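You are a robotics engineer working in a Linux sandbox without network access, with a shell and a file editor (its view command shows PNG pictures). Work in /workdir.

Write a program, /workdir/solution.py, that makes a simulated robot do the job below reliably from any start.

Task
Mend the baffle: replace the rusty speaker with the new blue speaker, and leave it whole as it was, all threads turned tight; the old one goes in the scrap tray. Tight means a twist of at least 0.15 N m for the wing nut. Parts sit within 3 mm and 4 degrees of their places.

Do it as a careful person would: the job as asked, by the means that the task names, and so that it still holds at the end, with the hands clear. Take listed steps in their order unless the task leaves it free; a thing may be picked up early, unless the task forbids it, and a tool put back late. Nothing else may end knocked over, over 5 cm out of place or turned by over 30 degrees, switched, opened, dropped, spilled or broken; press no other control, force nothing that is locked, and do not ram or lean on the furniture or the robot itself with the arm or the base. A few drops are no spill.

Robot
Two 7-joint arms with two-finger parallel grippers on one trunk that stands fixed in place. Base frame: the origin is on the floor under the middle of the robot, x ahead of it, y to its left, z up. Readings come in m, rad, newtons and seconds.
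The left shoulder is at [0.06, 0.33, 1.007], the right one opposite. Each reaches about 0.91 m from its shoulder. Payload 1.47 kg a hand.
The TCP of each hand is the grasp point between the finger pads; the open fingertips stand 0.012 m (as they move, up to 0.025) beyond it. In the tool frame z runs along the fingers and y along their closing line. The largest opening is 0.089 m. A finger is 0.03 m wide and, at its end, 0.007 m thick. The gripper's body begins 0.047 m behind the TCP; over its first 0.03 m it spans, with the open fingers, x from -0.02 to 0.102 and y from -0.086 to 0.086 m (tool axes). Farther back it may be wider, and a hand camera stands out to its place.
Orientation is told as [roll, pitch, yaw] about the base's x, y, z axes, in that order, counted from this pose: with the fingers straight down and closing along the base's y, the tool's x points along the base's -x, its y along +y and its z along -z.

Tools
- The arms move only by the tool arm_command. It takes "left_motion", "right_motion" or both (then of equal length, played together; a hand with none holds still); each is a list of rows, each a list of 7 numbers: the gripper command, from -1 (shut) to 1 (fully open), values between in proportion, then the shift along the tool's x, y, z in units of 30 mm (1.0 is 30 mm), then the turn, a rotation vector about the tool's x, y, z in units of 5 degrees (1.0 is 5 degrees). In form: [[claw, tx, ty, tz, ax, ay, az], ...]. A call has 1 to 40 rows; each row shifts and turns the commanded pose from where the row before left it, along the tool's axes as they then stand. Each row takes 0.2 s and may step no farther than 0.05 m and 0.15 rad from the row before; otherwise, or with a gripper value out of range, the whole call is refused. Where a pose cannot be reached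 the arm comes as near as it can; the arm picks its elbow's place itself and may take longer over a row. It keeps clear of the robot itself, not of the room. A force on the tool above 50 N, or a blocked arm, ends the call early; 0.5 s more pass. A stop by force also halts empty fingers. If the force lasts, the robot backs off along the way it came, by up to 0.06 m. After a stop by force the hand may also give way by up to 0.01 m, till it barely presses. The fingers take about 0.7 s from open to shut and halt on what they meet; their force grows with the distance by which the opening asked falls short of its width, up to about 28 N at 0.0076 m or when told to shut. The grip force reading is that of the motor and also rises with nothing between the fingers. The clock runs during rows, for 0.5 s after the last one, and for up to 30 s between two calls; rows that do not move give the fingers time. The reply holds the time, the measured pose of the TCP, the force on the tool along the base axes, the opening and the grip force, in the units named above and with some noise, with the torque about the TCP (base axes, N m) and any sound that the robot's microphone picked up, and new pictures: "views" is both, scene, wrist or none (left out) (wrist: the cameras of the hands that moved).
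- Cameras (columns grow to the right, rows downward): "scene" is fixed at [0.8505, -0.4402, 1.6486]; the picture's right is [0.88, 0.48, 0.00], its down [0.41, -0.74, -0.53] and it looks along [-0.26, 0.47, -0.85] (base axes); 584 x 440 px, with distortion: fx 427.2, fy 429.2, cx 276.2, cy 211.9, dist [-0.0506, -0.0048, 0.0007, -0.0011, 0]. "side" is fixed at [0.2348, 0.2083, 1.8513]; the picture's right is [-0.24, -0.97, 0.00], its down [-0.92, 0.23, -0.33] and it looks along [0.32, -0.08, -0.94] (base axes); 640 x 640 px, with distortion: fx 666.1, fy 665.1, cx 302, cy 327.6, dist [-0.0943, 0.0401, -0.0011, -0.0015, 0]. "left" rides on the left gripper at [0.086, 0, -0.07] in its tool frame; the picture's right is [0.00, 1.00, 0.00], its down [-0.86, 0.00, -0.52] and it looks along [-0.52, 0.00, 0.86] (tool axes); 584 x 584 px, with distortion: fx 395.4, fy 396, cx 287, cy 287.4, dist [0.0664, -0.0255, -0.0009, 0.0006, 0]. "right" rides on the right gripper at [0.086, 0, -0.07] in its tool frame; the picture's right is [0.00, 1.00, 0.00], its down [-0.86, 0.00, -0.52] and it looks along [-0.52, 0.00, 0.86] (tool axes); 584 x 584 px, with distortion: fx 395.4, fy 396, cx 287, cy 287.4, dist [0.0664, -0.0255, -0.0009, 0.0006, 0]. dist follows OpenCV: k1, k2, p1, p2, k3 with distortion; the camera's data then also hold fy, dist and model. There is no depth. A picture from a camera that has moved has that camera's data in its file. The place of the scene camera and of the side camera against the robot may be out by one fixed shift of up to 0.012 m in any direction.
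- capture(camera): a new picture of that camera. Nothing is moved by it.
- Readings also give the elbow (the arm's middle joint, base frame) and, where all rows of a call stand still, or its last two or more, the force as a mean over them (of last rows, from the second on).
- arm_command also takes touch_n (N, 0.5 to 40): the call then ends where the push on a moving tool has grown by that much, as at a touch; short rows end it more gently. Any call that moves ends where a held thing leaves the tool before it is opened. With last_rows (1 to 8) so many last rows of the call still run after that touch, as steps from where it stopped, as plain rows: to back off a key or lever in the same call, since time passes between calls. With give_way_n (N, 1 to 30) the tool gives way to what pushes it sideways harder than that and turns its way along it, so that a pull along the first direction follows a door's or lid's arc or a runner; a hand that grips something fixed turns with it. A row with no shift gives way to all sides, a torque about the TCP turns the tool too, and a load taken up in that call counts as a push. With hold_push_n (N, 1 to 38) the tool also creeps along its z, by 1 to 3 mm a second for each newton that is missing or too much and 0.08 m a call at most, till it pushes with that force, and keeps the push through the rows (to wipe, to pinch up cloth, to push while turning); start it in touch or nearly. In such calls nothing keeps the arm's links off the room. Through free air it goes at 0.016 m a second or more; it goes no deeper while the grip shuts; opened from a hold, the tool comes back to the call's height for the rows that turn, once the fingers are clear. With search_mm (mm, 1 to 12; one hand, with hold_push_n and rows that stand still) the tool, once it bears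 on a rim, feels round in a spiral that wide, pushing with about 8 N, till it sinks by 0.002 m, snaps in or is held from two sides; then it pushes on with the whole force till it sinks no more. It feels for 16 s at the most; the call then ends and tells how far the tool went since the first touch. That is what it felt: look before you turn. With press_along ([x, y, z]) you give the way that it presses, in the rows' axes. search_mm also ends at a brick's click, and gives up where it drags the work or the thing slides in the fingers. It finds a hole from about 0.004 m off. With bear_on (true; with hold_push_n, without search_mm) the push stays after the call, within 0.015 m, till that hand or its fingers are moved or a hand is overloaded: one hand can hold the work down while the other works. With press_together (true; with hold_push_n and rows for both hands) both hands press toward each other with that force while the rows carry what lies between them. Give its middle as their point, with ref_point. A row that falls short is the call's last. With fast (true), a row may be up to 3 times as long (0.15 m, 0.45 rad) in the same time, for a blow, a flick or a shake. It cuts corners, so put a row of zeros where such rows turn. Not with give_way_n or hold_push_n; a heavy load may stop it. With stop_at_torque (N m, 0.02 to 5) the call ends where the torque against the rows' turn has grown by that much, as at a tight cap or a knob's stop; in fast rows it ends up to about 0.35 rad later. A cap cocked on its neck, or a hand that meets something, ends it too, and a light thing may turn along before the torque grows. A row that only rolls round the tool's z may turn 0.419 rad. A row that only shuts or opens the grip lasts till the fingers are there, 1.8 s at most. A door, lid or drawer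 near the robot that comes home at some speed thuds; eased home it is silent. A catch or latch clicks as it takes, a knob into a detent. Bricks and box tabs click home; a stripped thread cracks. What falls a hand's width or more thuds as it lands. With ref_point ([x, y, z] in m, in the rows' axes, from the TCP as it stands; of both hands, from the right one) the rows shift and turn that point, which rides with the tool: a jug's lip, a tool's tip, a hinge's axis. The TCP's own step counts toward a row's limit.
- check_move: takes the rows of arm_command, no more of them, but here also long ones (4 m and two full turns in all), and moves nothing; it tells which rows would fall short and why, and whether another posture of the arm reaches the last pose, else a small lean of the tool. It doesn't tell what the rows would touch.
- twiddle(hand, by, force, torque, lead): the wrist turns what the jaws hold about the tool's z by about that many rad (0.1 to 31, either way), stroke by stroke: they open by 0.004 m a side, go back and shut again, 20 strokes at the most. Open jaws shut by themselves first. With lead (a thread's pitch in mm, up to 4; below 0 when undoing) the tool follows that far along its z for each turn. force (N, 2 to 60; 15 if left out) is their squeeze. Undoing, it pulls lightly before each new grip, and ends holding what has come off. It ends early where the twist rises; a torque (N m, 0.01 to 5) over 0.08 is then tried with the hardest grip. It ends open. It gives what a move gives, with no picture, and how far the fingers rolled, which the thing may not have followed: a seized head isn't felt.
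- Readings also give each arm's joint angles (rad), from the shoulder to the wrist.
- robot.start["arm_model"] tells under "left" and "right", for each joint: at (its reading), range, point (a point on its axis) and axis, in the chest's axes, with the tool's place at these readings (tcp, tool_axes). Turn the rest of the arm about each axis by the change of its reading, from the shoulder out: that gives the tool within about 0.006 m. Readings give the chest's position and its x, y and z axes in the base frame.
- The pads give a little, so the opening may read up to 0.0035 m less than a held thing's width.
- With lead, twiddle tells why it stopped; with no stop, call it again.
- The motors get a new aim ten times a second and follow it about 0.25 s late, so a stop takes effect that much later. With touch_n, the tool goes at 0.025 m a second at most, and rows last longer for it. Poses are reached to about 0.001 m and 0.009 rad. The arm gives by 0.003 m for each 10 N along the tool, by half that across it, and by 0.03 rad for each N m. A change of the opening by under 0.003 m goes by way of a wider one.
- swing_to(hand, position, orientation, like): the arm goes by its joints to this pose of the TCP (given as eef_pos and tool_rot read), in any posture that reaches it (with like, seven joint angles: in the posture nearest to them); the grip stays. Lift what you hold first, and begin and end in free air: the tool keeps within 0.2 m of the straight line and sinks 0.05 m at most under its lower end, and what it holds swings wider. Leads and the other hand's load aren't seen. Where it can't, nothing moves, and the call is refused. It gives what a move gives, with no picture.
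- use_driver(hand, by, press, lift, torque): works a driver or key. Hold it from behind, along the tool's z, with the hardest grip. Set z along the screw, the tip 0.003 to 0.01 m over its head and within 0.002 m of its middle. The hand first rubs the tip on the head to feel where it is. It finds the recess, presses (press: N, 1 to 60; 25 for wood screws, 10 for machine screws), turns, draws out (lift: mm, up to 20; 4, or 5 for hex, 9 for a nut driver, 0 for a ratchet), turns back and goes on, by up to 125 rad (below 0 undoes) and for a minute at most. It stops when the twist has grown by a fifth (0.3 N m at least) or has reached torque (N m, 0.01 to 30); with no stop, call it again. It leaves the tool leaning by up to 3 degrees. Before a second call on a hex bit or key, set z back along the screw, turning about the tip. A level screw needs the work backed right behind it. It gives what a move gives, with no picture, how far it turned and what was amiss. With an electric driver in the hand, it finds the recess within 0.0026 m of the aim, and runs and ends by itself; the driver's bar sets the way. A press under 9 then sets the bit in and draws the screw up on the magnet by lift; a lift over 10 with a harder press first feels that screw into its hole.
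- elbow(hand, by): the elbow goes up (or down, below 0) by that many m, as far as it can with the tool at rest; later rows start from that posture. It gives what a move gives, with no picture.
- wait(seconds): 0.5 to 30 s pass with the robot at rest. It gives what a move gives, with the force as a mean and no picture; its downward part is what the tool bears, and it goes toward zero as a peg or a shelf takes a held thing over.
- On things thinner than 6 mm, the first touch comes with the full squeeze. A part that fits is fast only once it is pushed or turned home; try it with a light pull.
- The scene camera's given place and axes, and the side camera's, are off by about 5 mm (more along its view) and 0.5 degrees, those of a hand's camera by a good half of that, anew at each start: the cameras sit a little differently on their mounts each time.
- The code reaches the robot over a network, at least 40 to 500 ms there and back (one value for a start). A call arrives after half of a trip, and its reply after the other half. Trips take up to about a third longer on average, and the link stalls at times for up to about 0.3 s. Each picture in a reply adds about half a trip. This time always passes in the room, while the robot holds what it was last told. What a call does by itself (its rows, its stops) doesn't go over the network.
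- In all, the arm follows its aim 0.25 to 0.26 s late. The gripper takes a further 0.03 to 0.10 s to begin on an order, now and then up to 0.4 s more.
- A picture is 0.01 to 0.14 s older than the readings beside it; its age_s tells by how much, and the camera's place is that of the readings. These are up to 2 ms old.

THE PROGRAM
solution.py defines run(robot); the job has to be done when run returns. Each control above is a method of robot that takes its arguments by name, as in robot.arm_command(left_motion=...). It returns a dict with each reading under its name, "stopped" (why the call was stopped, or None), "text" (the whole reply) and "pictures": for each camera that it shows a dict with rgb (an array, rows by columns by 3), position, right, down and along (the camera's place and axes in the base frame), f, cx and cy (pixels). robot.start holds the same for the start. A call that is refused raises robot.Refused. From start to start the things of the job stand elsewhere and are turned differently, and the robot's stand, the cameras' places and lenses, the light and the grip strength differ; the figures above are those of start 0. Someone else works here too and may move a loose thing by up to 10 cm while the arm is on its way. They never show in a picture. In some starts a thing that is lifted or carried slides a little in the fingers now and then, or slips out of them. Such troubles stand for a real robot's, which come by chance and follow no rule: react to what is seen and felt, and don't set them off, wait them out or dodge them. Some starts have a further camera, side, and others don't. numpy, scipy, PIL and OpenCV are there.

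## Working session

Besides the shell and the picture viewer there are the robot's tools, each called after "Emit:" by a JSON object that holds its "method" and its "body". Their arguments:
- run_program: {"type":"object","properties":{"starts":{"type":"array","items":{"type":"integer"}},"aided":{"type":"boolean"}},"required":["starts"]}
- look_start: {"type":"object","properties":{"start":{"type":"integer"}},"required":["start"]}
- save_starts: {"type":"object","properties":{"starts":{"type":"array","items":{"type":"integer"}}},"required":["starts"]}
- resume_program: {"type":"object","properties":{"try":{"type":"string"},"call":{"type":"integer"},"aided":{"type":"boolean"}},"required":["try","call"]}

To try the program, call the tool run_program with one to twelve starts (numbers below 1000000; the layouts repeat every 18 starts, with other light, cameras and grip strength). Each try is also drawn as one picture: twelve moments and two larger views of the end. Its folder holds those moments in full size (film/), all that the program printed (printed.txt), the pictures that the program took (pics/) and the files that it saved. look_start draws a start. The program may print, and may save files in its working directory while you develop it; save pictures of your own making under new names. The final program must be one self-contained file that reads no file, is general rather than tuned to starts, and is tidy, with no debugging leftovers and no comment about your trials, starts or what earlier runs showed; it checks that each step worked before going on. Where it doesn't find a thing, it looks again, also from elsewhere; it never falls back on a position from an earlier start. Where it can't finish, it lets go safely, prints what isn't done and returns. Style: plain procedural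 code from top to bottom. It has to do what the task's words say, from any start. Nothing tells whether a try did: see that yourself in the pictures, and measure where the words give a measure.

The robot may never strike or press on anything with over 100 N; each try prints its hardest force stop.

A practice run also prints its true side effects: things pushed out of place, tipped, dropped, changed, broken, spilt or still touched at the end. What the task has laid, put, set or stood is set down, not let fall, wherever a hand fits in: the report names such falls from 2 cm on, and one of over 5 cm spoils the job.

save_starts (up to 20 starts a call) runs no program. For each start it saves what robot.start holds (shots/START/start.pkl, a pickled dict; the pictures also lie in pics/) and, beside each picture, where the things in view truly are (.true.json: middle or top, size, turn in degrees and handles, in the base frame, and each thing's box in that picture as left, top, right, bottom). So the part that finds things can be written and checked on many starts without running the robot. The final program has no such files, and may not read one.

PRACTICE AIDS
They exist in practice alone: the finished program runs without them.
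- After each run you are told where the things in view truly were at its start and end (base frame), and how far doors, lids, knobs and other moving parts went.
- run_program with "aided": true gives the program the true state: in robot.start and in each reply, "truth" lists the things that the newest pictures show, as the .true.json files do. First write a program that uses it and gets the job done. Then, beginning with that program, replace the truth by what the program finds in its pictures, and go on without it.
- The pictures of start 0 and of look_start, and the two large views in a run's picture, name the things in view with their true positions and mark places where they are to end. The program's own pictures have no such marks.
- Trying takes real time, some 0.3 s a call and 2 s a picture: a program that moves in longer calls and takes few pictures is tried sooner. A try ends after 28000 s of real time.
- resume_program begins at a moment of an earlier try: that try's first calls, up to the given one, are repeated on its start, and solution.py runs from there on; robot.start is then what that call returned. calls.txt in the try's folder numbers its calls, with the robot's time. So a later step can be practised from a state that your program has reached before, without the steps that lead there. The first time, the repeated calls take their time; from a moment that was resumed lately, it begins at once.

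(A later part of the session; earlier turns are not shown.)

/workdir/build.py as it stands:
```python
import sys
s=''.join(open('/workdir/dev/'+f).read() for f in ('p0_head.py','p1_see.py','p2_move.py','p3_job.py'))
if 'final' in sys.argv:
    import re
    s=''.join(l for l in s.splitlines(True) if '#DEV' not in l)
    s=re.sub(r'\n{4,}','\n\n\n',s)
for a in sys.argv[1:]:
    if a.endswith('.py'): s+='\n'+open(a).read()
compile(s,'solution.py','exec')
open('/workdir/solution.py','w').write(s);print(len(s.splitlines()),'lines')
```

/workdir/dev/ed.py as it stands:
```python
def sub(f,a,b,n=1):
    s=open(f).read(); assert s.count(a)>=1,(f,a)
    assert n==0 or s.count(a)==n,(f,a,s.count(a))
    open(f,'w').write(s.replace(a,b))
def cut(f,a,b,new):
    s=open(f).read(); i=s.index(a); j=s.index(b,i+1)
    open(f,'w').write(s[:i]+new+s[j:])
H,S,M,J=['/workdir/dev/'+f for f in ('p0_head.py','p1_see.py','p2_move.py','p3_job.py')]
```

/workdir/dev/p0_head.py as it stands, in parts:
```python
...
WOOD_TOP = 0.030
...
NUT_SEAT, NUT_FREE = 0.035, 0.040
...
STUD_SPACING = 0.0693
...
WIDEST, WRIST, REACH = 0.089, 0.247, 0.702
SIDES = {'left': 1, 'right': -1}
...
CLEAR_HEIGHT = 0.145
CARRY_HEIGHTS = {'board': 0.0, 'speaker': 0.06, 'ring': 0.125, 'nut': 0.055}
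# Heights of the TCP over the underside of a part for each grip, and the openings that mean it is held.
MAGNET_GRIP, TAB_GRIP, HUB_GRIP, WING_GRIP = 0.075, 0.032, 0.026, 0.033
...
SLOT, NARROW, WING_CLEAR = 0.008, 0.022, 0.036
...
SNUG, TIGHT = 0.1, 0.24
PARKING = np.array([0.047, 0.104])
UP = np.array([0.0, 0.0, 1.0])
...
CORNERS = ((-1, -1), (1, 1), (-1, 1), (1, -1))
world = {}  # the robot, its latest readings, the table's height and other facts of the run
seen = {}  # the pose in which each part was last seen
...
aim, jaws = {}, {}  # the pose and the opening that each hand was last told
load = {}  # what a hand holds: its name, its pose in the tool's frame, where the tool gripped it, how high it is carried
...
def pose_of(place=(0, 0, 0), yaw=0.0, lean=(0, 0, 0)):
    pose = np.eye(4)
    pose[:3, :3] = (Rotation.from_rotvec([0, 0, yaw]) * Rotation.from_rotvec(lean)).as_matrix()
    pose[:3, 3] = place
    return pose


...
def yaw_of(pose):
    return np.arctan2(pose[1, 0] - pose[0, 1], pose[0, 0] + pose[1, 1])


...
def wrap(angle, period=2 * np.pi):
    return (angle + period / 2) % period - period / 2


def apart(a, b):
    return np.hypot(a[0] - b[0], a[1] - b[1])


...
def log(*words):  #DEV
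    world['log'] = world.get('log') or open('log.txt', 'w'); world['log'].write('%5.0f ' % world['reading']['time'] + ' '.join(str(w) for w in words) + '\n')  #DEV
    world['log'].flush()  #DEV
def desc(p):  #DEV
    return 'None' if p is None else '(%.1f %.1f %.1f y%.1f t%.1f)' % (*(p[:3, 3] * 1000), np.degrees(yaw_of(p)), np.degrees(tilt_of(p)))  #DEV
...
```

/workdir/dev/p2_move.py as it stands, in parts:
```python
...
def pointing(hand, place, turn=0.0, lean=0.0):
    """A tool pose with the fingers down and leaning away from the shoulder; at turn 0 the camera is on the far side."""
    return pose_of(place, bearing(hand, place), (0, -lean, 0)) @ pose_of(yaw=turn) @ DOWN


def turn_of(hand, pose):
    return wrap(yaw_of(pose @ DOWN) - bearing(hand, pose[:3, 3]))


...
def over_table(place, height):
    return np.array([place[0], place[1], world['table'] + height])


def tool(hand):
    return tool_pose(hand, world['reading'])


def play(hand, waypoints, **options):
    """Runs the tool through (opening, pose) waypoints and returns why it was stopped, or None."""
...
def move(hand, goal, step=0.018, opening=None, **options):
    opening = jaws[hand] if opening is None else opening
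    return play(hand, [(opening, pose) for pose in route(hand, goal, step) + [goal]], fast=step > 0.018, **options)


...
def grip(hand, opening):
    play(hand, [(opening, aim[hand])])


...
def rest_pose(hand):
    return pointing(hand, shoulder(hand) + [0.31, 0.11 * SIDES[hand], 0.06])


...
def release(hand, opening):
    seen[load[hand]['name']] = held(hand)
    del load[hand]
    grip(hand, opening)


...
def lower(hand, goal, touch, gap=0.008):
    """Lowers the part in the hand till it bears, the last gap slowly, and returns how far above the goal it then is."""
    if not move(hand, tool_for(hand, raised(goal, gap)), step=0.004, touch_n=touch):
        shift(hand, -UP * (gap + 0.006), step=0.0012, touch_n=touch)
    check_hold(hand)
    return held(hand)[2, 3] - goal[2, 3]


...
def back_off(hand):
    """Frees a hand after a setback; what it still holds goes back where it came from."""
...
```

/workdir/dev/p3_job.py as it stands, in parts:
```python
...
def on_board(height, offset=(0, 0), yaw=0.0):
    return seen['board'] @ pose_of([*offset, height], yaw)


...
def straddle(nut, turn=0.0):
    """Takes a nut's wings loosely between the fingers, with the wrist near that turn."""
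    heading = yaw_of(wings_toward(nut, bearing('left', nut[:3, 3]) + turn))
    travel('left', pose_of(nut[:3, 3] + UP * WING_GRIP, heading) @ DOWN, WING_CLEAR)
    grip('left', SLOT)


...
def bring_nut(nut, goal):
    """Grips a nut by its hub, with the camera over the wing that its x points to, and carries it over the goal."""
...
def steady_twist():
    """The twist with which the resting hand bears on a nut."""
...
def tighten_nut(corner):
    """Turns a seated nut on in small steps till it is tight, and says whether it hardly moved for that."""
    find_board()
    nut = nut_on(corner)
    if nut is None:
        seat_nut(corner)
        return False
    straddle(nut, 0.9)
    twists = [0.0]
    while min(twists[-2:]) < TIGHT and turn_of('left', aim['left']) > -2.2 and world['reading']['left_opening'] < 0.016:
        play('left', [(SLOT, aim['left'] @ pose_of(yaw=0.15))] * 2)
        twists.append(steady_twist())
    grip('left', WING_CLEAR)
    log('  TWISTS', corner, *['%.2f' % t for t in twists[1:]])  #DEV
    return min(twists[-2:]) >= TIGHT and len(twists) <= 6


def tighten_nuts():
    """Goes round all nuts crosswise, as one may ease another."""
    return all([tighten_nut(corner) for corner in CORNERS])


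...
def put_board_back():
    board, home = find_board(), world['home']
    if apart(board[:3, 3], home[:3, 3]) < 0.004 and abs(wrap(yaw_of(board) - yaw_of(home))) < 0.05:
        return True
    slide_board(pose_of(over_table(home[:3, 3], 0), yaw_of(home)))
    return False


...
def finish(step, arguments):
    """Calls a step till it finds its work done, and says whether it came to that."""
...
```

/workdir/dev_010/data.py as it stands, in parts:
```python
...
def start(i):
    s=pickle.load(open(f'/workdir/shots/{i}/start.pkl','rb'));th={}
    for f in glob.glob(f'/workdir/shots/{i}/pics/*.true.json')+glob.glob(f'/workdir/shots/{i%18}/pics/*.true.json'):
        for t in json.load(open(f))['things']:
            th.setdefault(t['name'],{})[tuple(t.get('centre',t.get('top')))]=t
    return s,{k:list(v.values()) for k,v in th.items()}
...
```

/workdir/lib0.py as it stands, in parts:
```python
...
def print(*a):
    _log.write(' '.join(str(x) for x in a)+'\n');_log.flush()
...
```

```bash
cd /workdir/runs; grep -il "crack\|sound" 012*/log.txt; grep -B26 "1971   TWISTS" 012_start41/log.txt | cut -c1-220;  grep -B28 "1575   TWISTS" 012_start47/log.txt | cut -c1-220 | head -20; grep -B24 "1890   TWISTS" 012_start47/log.txt | cut -c1-220
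```

```text
 1864     . 947 l 4 (625.8 103.5 884.9 y-21.9 t0.3) miss [-0.2  1.5 -0.1] F [0.2, 0.8, -0.2] T [-0.02, -0.02, -0.01] op 35.6 gf 0 j7 0.17
 1868     . 948 l 12 (627.0 100.9 829.7 y-21.9 t0.2) miss [ 1.  -1.1 -0.3] F [-1.2, 0.1, -0.6] T [0.01, 0.01, -0.01] op 35.6 gf 0 j7 0.21
 1869   nut on (1, 1) (626.0 102.0 775.7 y-170.1 t0.0) overlap 0.66 [#950 true 626 103 foot 775 y14.0 t0]
 1871     . 951 l 3 (627.0 101.2 830.1 y10.1 t0.1) miss [ 1.  -0.8  0.2] F [0.0, -0.1, 0.1] T [-0.03, 0.0, -0.03] op 35.6 gf 0 j7 0.72
 1873     . 952 l 6 (624.9 102.6 810.4 y10.0 t0.1) miss [-1.1  0.6  0.7] F [-0.2, 0.8, 0.0] T [-0.04, 0.01, 0.02] op 35.6 gf 0 j7 0.73
 1875     . 953 l 1 (624.7 102.5 810.3 y9.9 t0.1) miss [-0.9  0.3  0.4] F [0.2, -0.1, -0.1] T [-0.02, -0.02, 0.01] op 7.3 gf 0 j7 0.73
 1876     . 954 l 2 (624.7 102.7 810.6 y1.1 t0.1) miss [-0.6  0.4  0.5] F [-0.4, 0.3, -0.3] T [0.04, -0.03, 0.03] op 8.5 gf 2 j7 0.58
 1881     . 958 l 2 (624.8 102.7 811.8 y-7.0 t0.3) miss [-0.3  0.3  1.5] F [-0.9, 1.9, 2.6] T [0.04, 0.05, 0.1] op 10.5 gf 6 j7 0.46
 1886     . 962 l 2 (626.1 101.4 813.7 y-15.8 t0.2) miss [ 1.1 -1.1  2.9] F [-0.2, 0.4, 0.4] T [0.0, -0.01, -0.03] op 7.1 gf 0 j7 0.31 stopped in row 2 (left hand): the held thing left the tool; the commanded pose is now
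 1891     . 966 l 2 (626.8 102.2 813.5 y-24.3 t0.2) miss [ 0.7  0.8 -0.2] F [0.1, -0.3, 1.8] T [0.0, 0.0, 0.0] op 7.1 gf 0 j7 0.17
 1896     . 970 l 2 (626.3 101.8 813.4 y-32.9 t0.0) miss [-0.   0.1 -0.2] F [0.2, -0.1, 0.9] T [-0.03, -0.04, 0.01] op 7.1 gf 0 j7 0.04
 1901     . 974 l 2 (626.3 101.8 813.7 y-41.5 t0.1) miss [-0.   0.1  0.2] F [-0.6, 0.0, -0.3] T [-0.01, -0.01, 0.01] op 7.1 gf 0 j7 -0.10
 1906     . 978 l 2 (626.3 101.6 813.6 y-49.9 t0.1) miss [-0.  -0.1 -0. ] F [-0.6, -0.1, -0.1] T [0.01, 0.04, 0.0] op 7.1 gf 0 j7 -0.24
 1911     . 982 l 2 (626.2 101.8 813.4 y-58.6 t0.2) miss [-0.1  0.1 -0.2] F [0.0, 0.0, -0.6] T [-0.03, -0.02, 0.01] op 7.1 gf 0 j7 -0.38
 1916     . 986 l 2 (626.5 101.6 813.4 y-67.3 t0.2) miss [ 0.2 -0.1 -0.1] F [0.2, 0.9, 0.0] T [-0.02, 0.0, -0.02] op 7.1 gf 0 j7 -0.52
 1921     . 990 l 2 (625.4 101.3 813.6 y-75.8 t0.2) miss [-1.  -0.4  0.1] F [0.1, -0.3, -0.2] T [0.0, 0.04, -0.01] op 7.1 gf 0 j7 -0.65
 1926     . 994 l 2 (626.0 102.0 814.1 y-84.4 t0.2) miss [-0.   0.4  0.6] F [-0.1, 1.3, -1.1] T [0.01, -0.01, 0.0] op 7.1 gf 0 j7 -0.79
 1931     . 998 l 2 (625.9 101.7 813.5 y-93.0 t0.4) miss [-0.1 -0.  -0.2] F [-0.5, 1.1, 1.3] T [0.04, -0.01, -0.04] op 7.1 gf 0 j7 -0.93
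 1936     . 1002 l 2 (625.5 101.6 813.7 y-101.8 t0.2) miss [-0.5 -0.1  0.1] F [-0.2, -0.2, 0.7] T [-0.03, -0.03, 0.0] op 7.1 gf 0 j7 -1.07
 1941     . 1006 l 2 (625.9 101.6 813.7 y-110.4 t0.4) miss [ 0.1 -0.1  0. ] F [0.7, -0.1, 1.9] T [0.05, -0.07, 0.0] op 7.1 gf 0 j7 -1.20
 1946     . 1010 l 2 (625.7 101.0 813.6 y-118.8 t0.4) miss [-0.1 -0.6 -0.1] F [0.2, -1.2, 2.1] T [0.03, 0.01, -0.03] op 7.1 gf 0 j7 -1.33
 1951     . 1014 l 2 (625.9 102.1 813.8 y-127.4 t0.3) miss [0.1 0.7 0.1] F [-0.8, 1.2, 2.1] T [0.04, 0.0, 0.0] op 7.1 gf 0 j7 -1.47
 1956     . 1018 l 2 (625.9 100.8 813.8 y-135.8 t0.4) miss [ 0.1 -0.9  0.1] F [0.5, -0.9, 3.3] T [-0.04, 0.02, 0.0] op 7.1 gf 0 j7 -1.61
 1961     . 1022 l 2 (625.6 101.1 813.8 y-144.8 t0.4) miss [-0.3 -0.3  0.1] F [-0.6, -0.7, 0.9] T [-0.01, -0.02, -0.01] op 7.1 gf 0 j7 -1.76
 1966     . 1026 l 2 (625.2 101.5 813.9 y-153.3 t0.4) miss [-0.6  0.2  0.1] F [-0.5, 0.3, -0.6] T [-0.03, -0.03, 0.0] op 7.1 gf 0 j7 -1.89
 1971     . 1030 l 1 (625.3 101.6 813.9 y-153.2 t0.4) miss [-0.3  0.3  0.1] F [0.6, 0.1, -0.2] T [0.0, 0.03, -0.02] op 36.1 gf 0 j7 -1.89
 1971   TWISTS (1, 1) 0.03 0.10 0.00 0.00 0.02 0.01 0.02 0.00 -0.01 0.02 0.02 -0.01 0.00 0.02 -0.01 -0.01 0.03 0.03 -0.01
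 1475     . 783 l 5 (518.3 140.2 884.4 y-22.8 t0.2) miss [-1.2 -0.1 -0.7] F [1.1, 0.0, -0.3] T [0.02, 0.02, 0.02] op 35.5 gf 0 j7 0.04
 1478     . 784 l 12 (519.0 142.2 829.9 y-22.3 t0.2) miss [-0.5  1.9 -0.2] F [0.8, 0.3, 0.5] T [0.02, 0.02, -0.03] op 35.5 gf 0 j7 0.07
 1479   nut on (-1, 1) (519.5 140.3 774.7 y24.5 t0.0) overlap 0.68 [#786 true 519 140 foot 775 y25.0 t0]
 1481     . 787 l 4 (518.5 140.5 829.7 y24.6 t0.2) miss [-1.   0.2 -0.3] F [0.9, -0.6, -0.3] T [0.01, -0.02, 0.03] op 35.5 gf 0 j7 0.85
 1483     . 788 l 6 (518.9 140.5 808.9 y24.4 t0.2) miss [-0.6  0.2  0.2] F [0.0, -0.5, -0.4] T [0.0, 0.02, -0.03] op 35.5 gf 0 j7 0.85
 1484     . 789 l 1 (518.8 140.5 808.9 y24.5 t0.2) miss [-0.5  0.1  0.1] F [0.0, -0.3, 0.8] T [-0.02, 0.0, 0.02] op 7.3 gf 0 j7 0.85
 1485     . 790 l 2 (518.8 140.4 808.9 y15.7 t0.2) miss [-0.3 -0.   0.1] F [-0.4, -0.4, 1.5] T [0.0, 0.01, 0.0] op 7.3 gf 0 j7 0.71
 1489     . 794 l 2 (518.9 140.2 809.1 y7.5 t0.2) miss [-0.1 -0.2  0.3] F [0.0, -0.1, 1.1] T [-0.03, 0.01, 0.09] op 9.3 gf 3 j7 0.58
 1494     . 798 l 2 (518.8 140.3 809.1 y-1.3 t0.1) miss [-0.2 -0.   0.2] F [-0.9, -0.3, 2.7] T [-0.04, 0.01, 0.11] op 9.5 gf 4 j7 0.43
 1498     . 802 l 2 (518.8 140.4 808.8 y-9.6 t0.2) miss [-0.1  0.1 -0.2] F [-1.6, -0.2, 1.2] T [0.02, -0.01, 0.11] op 10.1 gf 5 j7 0.29
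 1502     . 806 l 2 (519.1 140.4 808.8 y-18.5 t0.2) miss [ 0.2  0.  -0.1] F [-0.4, -0.6, -0.7] T [0.0, 0.03, 0.11] op 10.6 gf 6 j7 0.15
 1507     . 810 l 2 (519.1 140.4 808.9 y-26.8 t0.3) miss [0.2 0.  0. ] F [-0.4, 0.0, -0.5] T [-0.02, 0.03, 0.19] op 10.7 gf 7 j7 0.01
 1511     . 814 l 2 (518.9 140.7 809.9 y-35.7 t0.3) miss [-0.1  0.3  1. ] F [0.8, -0.2, 0.7] T [-0.01, 0.02, 0.07] op 9.3 gf 4 j7 -0.14
 1516     . 818 l 2 (519.1 140.5 811.7 y-44.2 t0.2) miss [0.1 0.  2.5] F [-0.2, -1.2, 2.4] T [-0.05, 0.02, 0.13] op 11.2 gf 6 j7 -0.28 stopped in row 2 (left hand): the held thing left the tool; the commanded pose is now
 1520     . 822 l 2 (520.9 140.4 813.4 y-52.9 t0.3) miss [ 1.8 -0.1  1.7] F [-0.1, -0.3, 5.4] T [-0.04, 0.05, -0.01] op 8.0 gf 0 j7 -0.43
 1524     . 826 l 2 (520.3 140.5 813.6 y-61.3 t0.3) miss [0.6 0.  1.3] F [0.4, -2.1, 3.9] T [-0.05, -0.03, 0.03] op 8.0 gf 0 j7 -0.56
 1528     . 830 l 2 (520.0 141.1 813.4 y-70.1 t0.1) miss [0.1 0.6 0.6] F [-0.8, 0.5, 4.3] T [-0.02, -0.01, 0.01] op 8.0 gf 0 j7 -0.71
 1533     . 834 l 2 (520.9 141.6 813.4 y-78.6 t0.4) miss [0.9 0.9 0.4] F [0.7, 0.3, 5.7] T [-0.01, -0.02, 0.01] op 8.0 gf 0 j7 -0.85
 1537     . 838 l 2 (521.5 142.5 813.5 y-87.2 t0.3) miss [1.2 1.5 0.4] F [1.4, 1.6, 6.5] T [-0.02, -0.05, 0.03] op 8.0 gf 0 j7 -0.99
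 1541     . 842 l 2 (521.5 143.1 813.2 y-95.9 t0.4) miss [ 0.8  1.6 -0.1] F [0.7, 1.3, 5.0] T [-0.01, -0.05, 0.07] op 8.0 gf 1 j7 -1.13
 1825     . 1080 l 6 (530.1 4.2 807.6 y-42.8 t0.2) miss [-0.7  1.5 -0.7] F [0.8, -0.1, 0.5] T [0.01, 0.02, 0.01] op 35.0 gf 0 j7 0.04
 1826     . 1081 l 1 (530.1 4.1 807.6 y-43.3 t0.1) miss [-0.4  0.9 -0.5] F [-0.4, 0.5, 0.0] T [0.01, 0.02, 0.01] op 8.8 gf 0 j7 0.03
 1828     . 1082 l 2 (530.2 3.3 808.0 y-51.5 t0.2) miss [-0.2 -0.2  0.1] F [-0.5, 0.0, -0.6] T [0.0, 0.03, -0.01] op 8.8 gf 0 j7 -0.10
 1832     . 1086 l 2 (530.4 3.0 808.1 y-59.6 t0.1) miss [ 0.1 -0.4  0.2] F [-1.8, -1.5, -0.1] T [0.0, 0.03, 0.36] op 9.8 gf 16 j7 -0.23
 1837     . 1090 l 2 (530.7 2.9 808.1 y-68.7 t0.4) miss [ 0.4 -0.4  0.1] F [-3.0, -1.2, 1.2] T [-0.01, 0.05, 0.16] op 10.9 gf 7 j7 -0.38
 1842     . 1094 l 2 (530.6 3.0 808.4 y-77.0 t0.2) miss [ 0.1 -0.2  0.4] F [-0.1, -1.2, 0.1] T [0.01, 0.12, 0.32] op 13.3 gf 17 j7 -0.51
 1846     . 1098 l 2 (530.6 3.2 808.4 y-85.2 t0.1) miss [0.1 0.1 0.2] F [0.5, -1.5, 0.3] T [0.03, 0.03, 0.49] op 14.9 gf 28 j7 -0.64
 1851     . 1102 l 1 (530.6 3.2 808.3 y-86.0 t0.1) miss [0.1 0.1 0.1] F [0.5, 0.6, 0.1] T [0.02, 0.01, 0.01] op 35.7 gf 0 j7 -0.65
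 1851   TWISTS (-1, -1) -0.01 0.34 0.13 0.33 0.46
 1852     . 1103 l 6 (530.6 2.1 884.4 y-86.0 t0.1) miss [ 0.  -1.1 -0.7] F [-0.3, 0.4, 0.4] T [-0.01, -0.03, -0.01] op 35.7 gf 0 j7 -0.70
 1854     . 1104 l 5 (623.1 63.7 939.0 y-25.5 t0.2) miss [ 2.  -1.  -1.1] F [0.2, -1.1, 0.1] T [0.0, -0.05, 0.0] op 88.6 gf 0 j7 0.11
 1855   fit board (594.1 77.6 740.1 y4.8 t0.0) agree 1.00 from (594.0 77.5 740.1 y4.8 t0.0) [#1106 true 594 77 foot 740 y-85.0 t0]
 1857     . 1107 l 4 (657.9 150.1 884.0 y-16.9 t0.1) miss [ 0.5 -2.4 -1.1] F [0.8, 0.9, 0.4] T [-0.02, 0.01, -0.01] op 35.9 gf 0 j7 0.10
 1860     . 1108 l 12 (657.9 153.2 830.2 y-16.9 t0.1) miss [0.5 0.7 0.1] F [0.4, -0.5, -0.6] T [0.06, 0.03, -0.02] op 35.9 gf 0 j7 0.12
 1861   nut on (1, 1) (657.4 152.5 774.7 y143.9 t0.0) overlap 0.62 [#1110 true 657 152 foot 775 y-35.0 t0]
 1863     . 1111 l 3 (658.4 153.1 830.6 y-36.1 t0.2) miss [1.  0.6 0.5] F [-0.3, -0.4, 0.9] T [-0.01, -0.01, 0.0] op 35.9 gf 0 j7 -0.19
 1865     . 1112 l 6 (656.8 153.1 810.2 y-36.0 t0.1) miss [-0.6  0.6  1.5] F [-0.6, 0.2, 0.1] T [-0.03, -0.03, 0.01] op 35.9 gf 0 j7 -0.18
 1866     . 1113 l 1 (656.8 153.1 810.3 y-36.0 t0.1) miss [-0.4  0.4  1.1] F [0.1, -0.2, 0.6] T [0.02, -0.01, 0.02] op 8.2 gf 0 j7 -0.18
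 1867     . 1114 l 2 (656.8 152.6 809.3 y-44.9 t0.2) miss [-0.2 -0.2 -0.3] F [-0.8, 0.6, 0.0] T [-0.01, -0.03, -0.03] op 8.2 gf 0 j7 -0.32
 1872     . 1118 l 2 (657.1 152.2 809.8 y-52.7 t0.3) miss [ 0.1 -0.5  0.3] F [-1.3, -2.3, 0.0] T [-0.06, 0.01, 0.3] op 10.1 gf 15 j7 -0.45
 1876     . 1122 l 2 (657.0 152.2 809.8 y-61.5 t0.3) miss [-0.  -0.4  0.2] F [-1.0, -3.2, -0.7] T [-0.06, 0.07, 0.21] op 11.7 gf 10 j7 -0.59
 1881     . 1126 l 2 (656.9 152.7 809.9 y-70.0 t0.2) miss [-0.1  0.3  0.2] F [-0.9, -0.1, 0.1] T [-0.02, -0.02, 0.36] op 14.0 gf 19 j7 -0.73
 1885     . 1130 l 2 (656.9 152.8 810.0 y-78.3 t0.1) miss [-0.1  0.3  0.2] F [0.2, -0.1, 2.6] T [0.02, 0.03, 0.46] op 15.2 gf 28 j7 -0.86
 1890     . 1134 l 1 (656.8 152.9 809.7 y-79.2 t0.2) miss [-0.1  0.3 -0.1] F [-0.3, -0.1, -0.1] T [0.01, -0.01, -0.02] op 36.1 gf 0 j7 -0.87
 1890   TWISTS (1, 1) 0.02 0.31 0.23 0.30 0.48
```

```bash
cd /workdir; python - <<'EOF'
exec(open('/workdir/dev/ed.py').read())
cut(J,"    straddle(nut, 0.9)\n","def tighten_nuts",'''    place = over_table(nut[:3, 3], NUT_SEAT - 0.0005)
    straddle(pose_of(place, yaw_of(nut)), 0.9)
    twists = []
    for turn in np.arange(turn_of('left', aim['left']) - 0.15, -2.3, -0.15):
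        play('left', [(SLOT, pointing('left', place + UP * WING_GRIP, turn))] * 2)
        twists.append(steady_twist())
        tight = sum(twist >= TIGHT for twist in twists) == 2
        if tight or world['reading']['left_opening'] > 0.016:
            break
    grip('left', WING_CLEAR)
    log('  TWISTS', corner, *['%.2f' % t for t in twists])  #DEV
    return tight and len(twists) <= 5


''')
sub(J,"< 0.004 and abs(wrap(yaw_of(board) - yaw_of(home))) < 0.05:","< 0.004 and abs(wrap(yaw_of(board) - yaw_of(home))) < 0.1:")
EOF
python build.py; cd runs; for r in 012_start*; do echo == $r; grep "hold changed" $r/log.txt | awk '{s=$0; gsub(/[\[\]]/," ",s); split(s,a," "); m=0; for(i=5;i<=7;i++) if (a[i]^2>m) m=a[i]^2; r=0; for(i=8;i<=10;i++) if (a[i]^2>r) r=a[i]^2; if (m>9||r>9) print $0}'; grep "SETBACK\|gap [1-9]\|no nut" $r/log.txt | cut -c1-150; done; grep -B30 -A12 SETBACK 009_start10/log.txt | cut -c1-200 | head -0;  grep -B14 -A12 SETBACK 010_start9/log.txt | cut -c1-220
```

```text
1324 lines
== 012_start36
== 012_start37
  724 SETBACK the blue speaker is no longer where it was
== 012_start39
  687   hold changed by [-0.3 -0.3 -3.1] [-0.   1.6 -0.1]
== 012_start41
== 012_start42
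== 012_start44
== 012_start46
  692   hold changed by [ -2.2  -0.1 -13.8] [-1.3  4.9  0.3]
  872   ring gap 1.5 (0.7 -0.2 2.5 y-0.1 t0.6)
== 012_start47
== 012_start50
  712 SETBACK the blue speaker is no longer where it was
  829   ring gap 1.2 (-2.7 3.0 1.9 y0.0 t1.3)
== 012_start51
  707   hold changed by [-0.8 -0.3 -4.9] [ 0.3  0.5 -0. ]
== 012_start52
== 012_start53
  584 SETBACK the wing nut is stuck
  715   fit blue speaker (625.9 153.6 765.0 y-1.5 t0.1) agree 1.00 from (625.6 154.2 763.9 y-1.5 t0.1) [#351 true 626 154 foot 764 y-91.0 t0]
  715   label 0.0 match 0.94
  715 ===== fit_ring ()
  716     . 352 l 2 (653.0 145.5 939.7 y-17.3 t0.0) miss [-0.4 -0.1 -0.3] F [-0.2, 0.4, -0.4] T [-0.01, 0.0, 0.04] op 88.3 gf 0 j7 0.02
  718   fit board (624.6 154.6 740.0 y-1.7 t0.0) agree 1.00 from (624.8 154.5 740.0 y-1.7 t0.0) [#354 true 625 155 foot 740 y-92.0 t0]
  721     . 355 l 12 (575.3 566.4 939.6 y24.7 t0.1) miss [-0.9  0.3 -0.4] F [0.4, 0.4, 0.4] T [-0.05, -0.03, -0.03] op 88.3 gf 0 j7 -0.06
  722   fit ring (549.2 553.6 739.6 y22.7 t0.0) agree 1.00 from (548.9 553.6 740.0 y22.7 t0.0) [#357 true 550 554 foot 740 y-67.0 t0]
  726     . 358 l 6 (470.5 520.1 885.3 y112.8 t0.0) miss [ 0.  -0.5  0.3] F [-0.5, -0.8, -0.4] T [-0.03, 0.0, -0.01] op 21.7 gf 0 j7 1.52
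  729     . 359 l 13 (471.0 520.4 827.0 y112.7 t0.1) miss [ 0.5 -0.2 -0. ] F [0.1, -0.3, 0.3] T [0.0, -0.01, 0.03] op 21.7 gf 0 j7 1.46
  730   fit ring (549.9 553.9 740.0 y22.7 t0.0) agree 0.98 from (549.4 553.6 740.0 y22.7 t0.0) [#361 true 550 554 foot 740 y-67.0 t0]
  733     . 362 l 13 (471.3 520.2 772.4 y112.7 t0.1) miss [ 0.3 -0.6  0.4] F [0.1, -0.4, 0.1] T [-0.01, 0.03, 0.0] op 21.7 gf 0 j7 1.40
  734     . 363 l 1 (471.2 520.2 772.5 y112.7 t0.1) miss [ 0.1 -0.4  0.4] F [0.2, 0.7, -0.7] T [-0.17, -0.07, -0.1] op 2.7 gf 26 j7 1.40
  738     . 364 l 14 (471.1 520.9 796.9 y112.7 t0.1) miss [-0.1  0.4 -0.4] F [-0.4, 0.2, -2.0] T [-0.05, 0.15, 0.0] op 3.4 gf 26 j7 1.43
  740     . 365 l 10 (471.4 521.0 857.0 y112.7 t0.3) miss [  0.3   0.4 -40.1] F [0.9, 0.4, -0.6] T [0.02, 0.01, -0.01] op 0.0 gf 22 j7 1.49 stopped in row 7 (left hand): the held thing left the tool; the commanded pose i
  740 SETBACK the ring is not in the fingers
  741     . 366 l 1 (470.8 520.9 855.9 y112.7 t0.2) miss [-0.6 -0.1 -1.1] F [0.0, 0.8, -0.8] T [-0.01, 0.02, -0.03] op 18.0 gf 0 j7 1.49
  742     . 367 l 3 (470.5 520.9 884.5 y112.7 t0.3) miss [-0.7 -0.1 -0.5] F [-1.0, 0.8, 0.2] T [0.0, 0.01, -0.02] op 18.0 gf 0 j7 1.51
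  742 ===== fit_ring ()
  745     . 368 l 12 (652.8 145.1 939.5 y-17.2 t0.0) miss [-0.5 -0.6 -0.5] F [0.2, -0.5, -0.1] T [0.0, -0.01, 0.01] op 88.8 gf 0 j7 0.03
  746   fit board (624.5 154.6 740.0 y-1.7 t0.0) agree 1.00 from (624.6 154.6 740.0 y-1.6 t0.0) [#370 true 625 155 foot 740 y-92.0 t0]
  750     . 371 l 12 (576.9 568.0 1025.0 y24.7 t0.0) miss [-0.6  0.7  0.1] F [-0.3, 0.2, 0.0] T [-0.01, 0.0, 0.0] op 88.8 gf 0 j7 -0.05
  751   fit ring (551.2 555.2 788.8 y15.8 t26.5) agree 0.28 from (550.2 554.8 824.9 y22.7 t0.3) [#373 true 547 553 foot 740 y-67.0 t0]
  751   fit ring (549.8 561.7 790.4 y22.5 t29.7) agree 0.29 from (550.2 554.8 824.9 y22.7 t0.3) [#373 true 547 553 foot 740 y-67.0 t0]
  751   fit ring (545.5 553.0 739.9 y22.6 t0.2) agree 1.00 from (546.2 550.8 740.0 y20.0 t0.0) [#373 true 547 553 foot 740 y-67.0 t0]
  754     . 374 l 6 (465.9 518.7 884.3 y112.8 t0.1) miss [-0.7 -1.4 -0.7] F [-0.7, 0.0, 0.5] T [0.03, 0.0, -0.03] op 22.4 gf 0 j7 1.52
  757     . 375 l 13 (466.1 520.1 827.2 y112.7 t0.1) miss [-0.5 -0.   0.2] F [-0.5, -0.4, -0.7] T [-0.02, 0.01, -0.01] op 22.4 gf 0 j7 1.47
  758   fit ring (546.5 553.2 740.0 y22.7 t0.0) agree 0.95 from (545.5 553.0 740.0 y22.6 t0.0) [#377 true 547 553 foot 740 y-67.0 t0]
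```

```bash
cd /workdir/runs; grep -B12 -A16 "13.8\]" 012_start46/log.txt | cut -c1-220; echo; grep -B12 -A12 "ring gap" 012_start50/log.txt | cut -c1-220; echo;  grep -B8 -A12 "ring gap" 012_start46/log.txt | cut -c1-220
```

```text
  662 free place (449.9 630.0 740.0 y34.4 t0.0) 0.028014763352912142
  668     . 267 l 16 (427.5 153.1 884.7 y83.7 t0.5) miss [-0.6  0.1 -0.3] F [0.3, 0.4, 1.0] T [0.0, -0.01, -0.01] op 22.6 gf 0 j7 1.90
  670     . 268 l 7 (427.9 152.8 858.1 y83.7 t0.5) miss [-0.2 -0.2 -0.9] F [0.0, -0.5, 0.0] T [0.0, 0.02, 0.01] op 22.6 gf 0 j7 1.91
  672   fit ring (513.8 143.7 772.0 y-6.1 t0.0) agree 0.77 from (513.1 143.9 772.0 y-6.1 t0.0) [#270 true 513 144 foot 772 y-96.0 t0]
  676     . 271 l 12 (428.7 153.1 804.0 y83.7 t0.2) miss [-0.1  0.3  0. ] F [-0.9, 0.8, 1.1] T [-0.05, -0.08, 0.04] op 22.6 gf 0 j7 1.94
  677     . 272 l 1 (428.6 153.1 803.8 y83.8 t0.2) miss [-0.2  0.2 -0.2] F [0.4, -0.2, -0.2] T [-0.13, 0.07, -0.02] op 2.8 gf 25 j7 1.94
  681     . 273 l 14 (428.1 153.1 827.4 y83.7 t0.2) miss [-0.6  0.1 -1.5] F [0.8, 0.0, -1.7] T [0.04, 0.13, -0.02] op 3.0 gf 26 j7 1.91
  683     . 274 l 7 (428.4 153.4 896.5 y83.8 t0.3) miss [-0.1  0.4  0.1] F [-0.2, 0.1, -1.3] T [0.01, 0.14, -0.01] op 3.0 gf 25 j7 1.87
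  684   fit ring (513.7 143.7 862.0 y-6.4 t1.4) agree 1.00 from (513.4 143.8 864.0 y-6.2 t0.3) [#276 true 513 144 foot 860 y-96.0 t1]
  684   hold changed by [ 0.4 -0.1 -2. ] [-0.   1.1 -0.1]
  691     . 277 l 25 (377.2 581.0 896.0 y124.6 t1.6) miss [-1.  -0.1 -1.1] F [-0.5, 1.0, -2.7] T [-0.08, 0.14, -0.02] op 3.3 gf 26 j7 1.55
  692   fit ring (447.2 628.7 850.6 y34.8 t4.9) agree 0.82 from (448.9 629.9 864.4 y34.5 t0.1) [#279 true 447 629 foot 837 y-55.0 t7]
  692   hold changed by [ -2.2  -0.1 -13.8] [-1.3  4.9  0.3]
  700     . 280 l 29 (376.8 579.9 786.9 y124.3 t6.0) miss [-0.5 -0.1  0.3] F [0.2, 0.8, -2.0] T [-0.09, 0.17, -0.06] op 3.3 gf 26 j7 1.48
  703     . 281 l 13 (376.7 579.2 780.1 y124.3 t6.0) miss [-0.4 -0.7  7.4] F [-1.1, 0.6, -1.9] T [-0.13, 0.09, -0.01] op 3.1 gf 26 j7 1.46 stopped in row 9 (left hand): the force on the tool changed by as much as was ask
  704     . 282 l 1 (376.9 579.5 780.3 y124.3 t6.0) miss [0.2 0.3 0.2] F [-0.2, -0.4, -0.2] T [-0.01, 0.02, -0.01] op 22.4 gf 0 j7 1.46
  704 ===== remove_ring ()
  706     . 283 l 7 (377.3 579.8 884.7 y124.3 t6.0) miss [ 0.5  0.5 -0.3] F [0.5, -0.1, 0.3] T [0.03, -0.02, 0.01] op 22.4 gf 0 j7 1.58
  708     . 284 l 7 (473.0 648.0 941.7 y37.7 t0.2) miss [-0.   0.4  0.2] F [0.0, -0.1, -0.5] T [0.02, 0.02, 0.0] op 88.9 gf 0 j7 -0.05
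  710   fit ring (449.4 629.5 739.5 y34.3 t0.2) agree 0.98 from (449.3 629.3 741.5 y34.5 t0.2) [#286 true 449 629 foot 740 y-56.0 t0]
  710 ===== scrap_old_speaker ()
  718     . 287 l 23 (543.9 -189.6 936.3 y-47.2 t9.2) miss [-0.6  1.  -1.1] F [0.7, -0.9, 0.4] T [0.02, -0.01, -0.02] op 88.9 gf 0 j7 0.12
  719   fit tray (540.5 -193.6 740.0 y15.7 t0.0) agree 0.74 from (545.8 -192.0 740.0 y15.0 t0.0) [#289 true 540 -194 foot 740 y-74.0 t0]
  723     . 290 l 10 (539.7 132.9 963.2 y-22.2 t0.0) miss [-1.1  0.3 -0.8] F [-0.5, -0.4, -0.2] T [-0.04, 0.03, 0.0] op 88.9 gf 0 j7 0.03
  724   fit rusty speaker (514.7 143.5 765.2 y-6.2 t0.6) agree 1.00 from (513.0 144.0 764.0 y-6.2 t0.0) [#292 true 513 144 foot 764 y-96.0 t0]
  727     . 293 l 3 (509.1 145.5 895.0 y-22.5 t4.5) miss [-0.2 -0.1  0.4] F [-0.5, -0.3, 0.6] T [0.01, -0.01, -0.02] op 88.9 gf 0 j7 0.03
  728   fit rusty speaker (513.1 143.9 764.0 y-6.2 t0.0) agree 0.83 from (513.3 144.0 764.0 y-6.2 t0.0) [#295 true 513 144 foot 764 y-96.0 t0]
  732     . 296 l 13 (513.7 144.4 840.4 y-22.5 t4.5) miss [0.6 0.5 0.6] F [0.8, 0.1, -0.3] T [0.0, 0.0, 0.01] op 88.9 gf 0 j7 0.06
  734     . 297 l 1 (514.0 143.6 840.8 y-22.1 t4.4) miss [ 0.7 -0.5  0.8] F [-0.5, 0.7, 2.1] T [-0.39, 0.31, -0.22] op 51.7 gf 28 j7 0.07

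  792   hold changed by [ 0.4 -0.3 -1.9] [-0.2  0.9 -0.1]
  798     . 374 l 24 (483.3 238.8 895.5 y83.7 t1.1) miss [ 1.5 -0.4 -1.7] F [-0.3, -1.1, -2.2] T [-0.01, 0.18, 0.02] op 3.2 gf 23 j7 1.68
  799   fit ring (568.6 229.7 863.8 y-6.4 t0.3) agree 0.98 from (569.0 229.8 863.3 y-6.3 t0.2) [#376 true 569 230 foot 863 y-96.0 t0]
  799   hold changed by [-0.3 -0.1  0.5] [-0.2  0.4 -0.1]
  804     . 377 l 15 (482.5 239.9 827.2 y83.7 t1.5) miss [ 0.5  0.8 -0.9] F [0.7, -0.8, -1.5] T [0.06, 0.18, 0.01] op 3.2 gf 23 j7 1.69
  805   fit ring (568.1 230.7 796.2 y-6.4 t0.3) agree 0.93 from (568.3 230.5 796.4 y-6.4 t0.1) [#379 true 568 231 foot 795 y-96.0 t0]
  805   hold changed by [-0.1  0.2 -0.3] [0.2 0.1 0. ]
  806     . 380 l 2 (482.9 239.0 823.5 y83.7 t1.5) miss [ 0.9 -0.  -0.7] F [0.7, 0.5, -2.0] T [0.01, 0.16, 0.02] op 3.2 gf 23 j7 1.69
  810     . 381 l 24 (482.8 239.7 811.4 y83.6 t1.5) miss [ 0.5  0.7 14.4] F [-0.5, -1.0, -1.2] T [0.0, 0.15, -0.06] op 3.2 gf 23 j7 1.69 stopped in row 12 (left hand): the force on the tool changed by as much as was aske
  828     . 382 l 3 (479.4 242.4 803.4 y83.9 t2.2) miss [-3.4  2.7 -8. ] F [1.0, 1.1, 1.8] T [0.01, 0.12, -0.24] op 3.2 gf 24 j7 1.69 the left tool went since the first touch: [-0.0035, 0.0027, -0.0002]
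  829   fit ring (565.3 232.9 773.9 y-6.3 t1.3) agree 0.93 from (565.4 233.5 773.3 y-6.1 t0.7) [#384 true 565 233 foot 772 y-96.0 t1]
  829   hold changed by [-0.  -0.5  0.6] [-0.3 -0.6 -0.2]
  829   ring gap 1.2 (-2.7 3.0 1.9 y0.0 t1.3)
  830     . 385 l 1 (479.0 242.3 802.2 y84.3 t2.0) miss [-0.4 -0.1 -1.2] F [0.1, 0.5, 1.0] T [0.02, 0.0, 0.03] op 22.1 gf 0 j7 1.70
  830 ===== fit_ring ()
  832     . 386 l 6 (479.3 242.7 884.0 y84.3 t2.0) miss [ 0.   0.3 -1. ] F [-0.1, 0.2, 0.1] T [-0.01, -0.02, -0.01] op 22.1 gf 0 j7 1.69
  834     . 387 l 7 (596.6 224.7 939.6 y-11.0 t0.3) miss [-0.4  0.9 -0.4] F [0.7, -0.4, 1.1] T [0.02, 0.01, -0.02] op 88.6 gf 0 j7 0.02
  836   fit board (565.2 233.0 740.0 y-6.8 t0.0) agree 0.99 from (567.6 229.7 740.0 y-6.4 t0.0) [#389 true 565 233 foot 740 y-97.0 t0]
  837     . 390 l 2 (595.3 227.2 973.1 y-10.8 t0.3) miss [ 0.6 -0.1 -0.8] F [0.7, 0.2, 0.0] T [0.0, 0.01, 0.0] op 88.6 gf 0 j7 0.01
  839   fit ring (564.7 233.0 770.9 y-6.4 t0.2) agree 0.99 from (565.3 232.9 773.9 y-6.3 t1.3) [#392 true 565 233 foot 772 y-96.0 t0]
  839 ===== start_nut ((-1, -1),)
  842     . 393 l 2 (594.7 228.4 939.3 y-10.9 t0.0) miss [ 0.1  1.  -0.7] F [-0.2, -1.2, 0.0] T [-0.01, 0.01, 0.0] op 88.6 gf 0 j7 0.01
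  843   fit board (565.4 232.9 740.0 y-6.7 t0.0) agree 0.98 from (565.2 233.0 740.0 y-6.8 t0.0) [#395 true 565 233 foot 740 y-97.0 t0]
  843 working place (565.4 232.9 740.0 y-6.7 t0.0)
  845     . 396 l 5 (487.0 171.8 884.2 y-19.9 t0.1) miss [-1.5 -0.5 -0.8] F [-0.5, 0.0, -0.5] T [-0.03, 0.01, -0.02] op 35.9 gf 0 j7 0.02

  858   hold changed by [-0.3  0.9  0.2] [0.2 0.2 0. ]
  863     . 363 l 15 (426.7 153.6 828.2 y83.7 t1.3) miss [-0.4  0.5 -1.6] F [-0.6, -0.5, -2.2] T [0.02, 0.18, 0.02] op 3.3 gf 26 j7 1.93
  864   fit ring (512.7 144.0 796.8 y-6.5 t1.0) agree 0.90 from (513.0 144.3 795.4 y-6.3 t0.1) [#365 true 512 144 foot 795 y-96.0 t0]
  864   hold changed by [-0.4 -0.3  1.4] [-0.9 -0.4 -0.2]
  867     . 366 l 3 (428.1 152.6 824.2 y84.2 t1.6) miss [ 0.5  0.1 -0.7] F [-0.1, 0.3, -2.2] T [0.03, 0.21, -0.01] op 3.3 gf 26 j7 1.97
  871     . 367 l 24 (428.0 152.6 805.5 y84.0 t1.3) miss [0.2 0.1 7.8] F [-1.2, 0.0, -1.0] T [-0.08, 0.14, -0.02] op 3.0 gf 26 j7 1.98 stopped in row 18 (left hand): the force on the tool changed by as much as was asked;
  872   fit ring (514.2 143.8 774.5 y-6.2 t0.6) agree 0.91 from (514.0 143.9 773.5 y-6.2 t0.1) [#369 true 513 144 foot 772 y-96.0 t1]
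  872   hold changed by [ 0.2 -0.1  1. ] [-0.2 -0.6 -0. ]
  872   ring gap 1.5 (0.7 -0.2 2.5 y-0.1 t0.6)
  874     . 370 l 1 (428.4 153.2 805.0 y84.0 t1.3) miss [ 0.4  0.6 -0.5] F [-0.3, 0.0, -0.1] T [-0.02, -0.01, 0.0] op 21.9 gf 0 j7 1.98
  874 ===== fit_ring ()
  877     . 371 l 6 (429.4 153.5 884.9 y84.0 t1.3) miss [ 1.3  0.7 -0.1] F [-0.3, -1.1, 0.2] T [-0.03, -0.01, -0.03] op 21.9 gf 0 j7 1.91
  879     . 372 l 7 (541.5 131.8 940.7 y-22.4 t0.2) miss [ 0.2 -0.8  0.7] F [-0.4, -0.7, -0.9] T [-0.05, 0.01, 0.01] op 88.8 gf 0 j7 0.04
  880   fit board (513.5 143.9 740.0 y-6.1 t0.0) agree 1.00 from (513.5 144.0 740.0 y-6.1 t0.0) [#374 true 513 144 foot 740 y-96.0 t0]
  883     . 375 l 2 (541.4 132.1 974.9 y-22.2 t0.1) miss [-0.6 -0.3  0.4] F [-0.3, 0.4, -0.2] T [0.0, 0.03, 0.0] op 88.8 gf 0 j7 0.04
  884   fit ring (513.8 144.3 771.1 y-6.1 t0.2) agree 0.98 from (514.2 143.8 774.5 y-6.2 t0.6) [#377 true 514 144 foot 772 y-96.0 t0]
  884 ===== start_nut ((-1, -1),)
  888     . 378 l 2 (540.9 132.3 939.7 y-22.2 t0.1) miss [-0.4 -0.3 -0.3] F [-0.5, 0.4, -1.0] T [0.0, 0.0, -0.01] op 88.8 gf 0 j7 0.04
  889   fit board (513.6 143.8 740.0 y-6.1 t0.0) agree 1.00 from (513.5 143.9 740.0 y-6.1 t0.0) [#380 true 513 144 foot 740 y-96.0 t0]
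  889 working place (513.6 143.8 740.0 y-6.2 t0.0)
  892     . 381 l 5 (437.4 82.6 884.8 y-33.4 t0.2) miss [ 0.1  0.3 -0.2] F [-0.4, -0.1, -0.5] T [0.03, -0.06, 0.02] op 35.6 gf 0 j7 0.02
```

```bash
cd /workdir; python - <<'EOF'
exec(open('/workdir/dev/ed.py').read())
sub(H,"'ring': 0.125,","'ring': 0.135,")
EOF
cat > dev/x_stress.py <<'EOF'
plain_play, plain_park = play, park_nut

def play(hand, waypoints, **options):
    drop = world.get('drop')
    if drop and hand in load and load[hand]['name'] == drop['name'] and waypoints[0][0] == 0:
        last = aim[hand]
        for k, (o, p) in enumerate(waypoints):
            drop['left'] -= np.linalg.norm(p[:3, 3] - last[:3, 3]); last = p
            if drop['left'] < 0:
                wide = world['reading'][hand + '_opening'] + 0.012
                world['drop'] = None
                rows = waypoints[:k] + [(wide, p) for _, p in waypoints[k:k + 3]]
                plain_play(hand, rows + rows[-1:], **options)
                log('DROPPED', drop['name'], desc(p @ load[hand]['hold']))
                plain_play(hand, [(0, aim[hand])])
                return 'dropped'
    return plain_play(hand, waypoints, **options)

def park_nut(nut, corner):
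    if world.get('stray') == corner:
        world['stray'] = None
        rng = world['rng']
        while True:
            o = PARKING * corner + rng.uniform(-0.1, 0.1, 2)
            m = max(abs(o)); d = np.linalg.norm(o - PARKING * corner)
            others = min(np.linalg.norm(o - np.multiply(c, k)) for c in CORNERS for k in (PARKING, STUD_SPACING))
            if 0.03 < d < 0.1 and others > 0.025 and (m < 0.115 and np.linalg.norm(o) > 0.103 or m > 0.16):
                goal = on_board(WOOD_TOP if m < 0.13 else 0, o, corner[1] * np.pi / 2 + rng.uniform(-0.7, 0.7))
                if abs(goal[0, 3] - seen['board'][0, 3]) < 0.11 and min(apart(goal[:3, 3], seen[n][:3, 3]) - r for n, r in (('tray', 0.17), ('blue speaker', 0.11))) > 0:
                    break
        log('STRAY', desc(goal))
        bring_nut(nut, goal); lower('left', goal, 2); release('left', NARROW)
        return
    plain_park(nut, corner)

def run(robot):
    world.update(robot=robot, reading=robot.start, table=0.74)
    world['fixed cameras'] = [name for name in robot.start['pictures'] if name not in SIDES]
    world['bad places'] = []
    rng = world['rng'] = np.random.default_rng(int(robot.start['pictures']['scene']['rgb'].sum()))
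    for hand in SIDES:
        aim[hand], jaws[hand] = tool(hand), WIDEST
    for step in (survey, board_in_reach, calibrate):
        finish(step, ())
    a, b = rng.permutation(4)[:2]
    world['stray'] = CORNERS[a]
    for k, corner in enumerate(CORNERS):
        if k == b:
            world['drop'] = {'name': 'wing nut', 'left': rng.uniform(0.016, 0.075)}
        print('RESULT nut', corner, 'stray' if k == a else 'drop' if k == b else '', finish(remove_nut, (corner,)))
        world['drop'] = None
    for step, name, far in ((remove_ring, 'ring', 0.62), (scrap_old_speaker, 'rusty speaker', 0.4), (fit_new_speaker, 'blue speaker', 0.38), (fit_ring, 'ring', 0.66)):
        world['drop'] = {'name': name, 'left': rng.uniform(0.02, far)}
        ok = finish(step, ())
        print('RESULT', step.__name__, 'dropped' if world['drop'] is None else 'no drop', ok)
        if not ok:
            break
    for hand in SIDES:
        back_off(hand)
        move(hand, rest_pose(hand), 0.04, WIDEST)
EOF
python build.py dev/x_stress.py
```

```text
1385 lines
```

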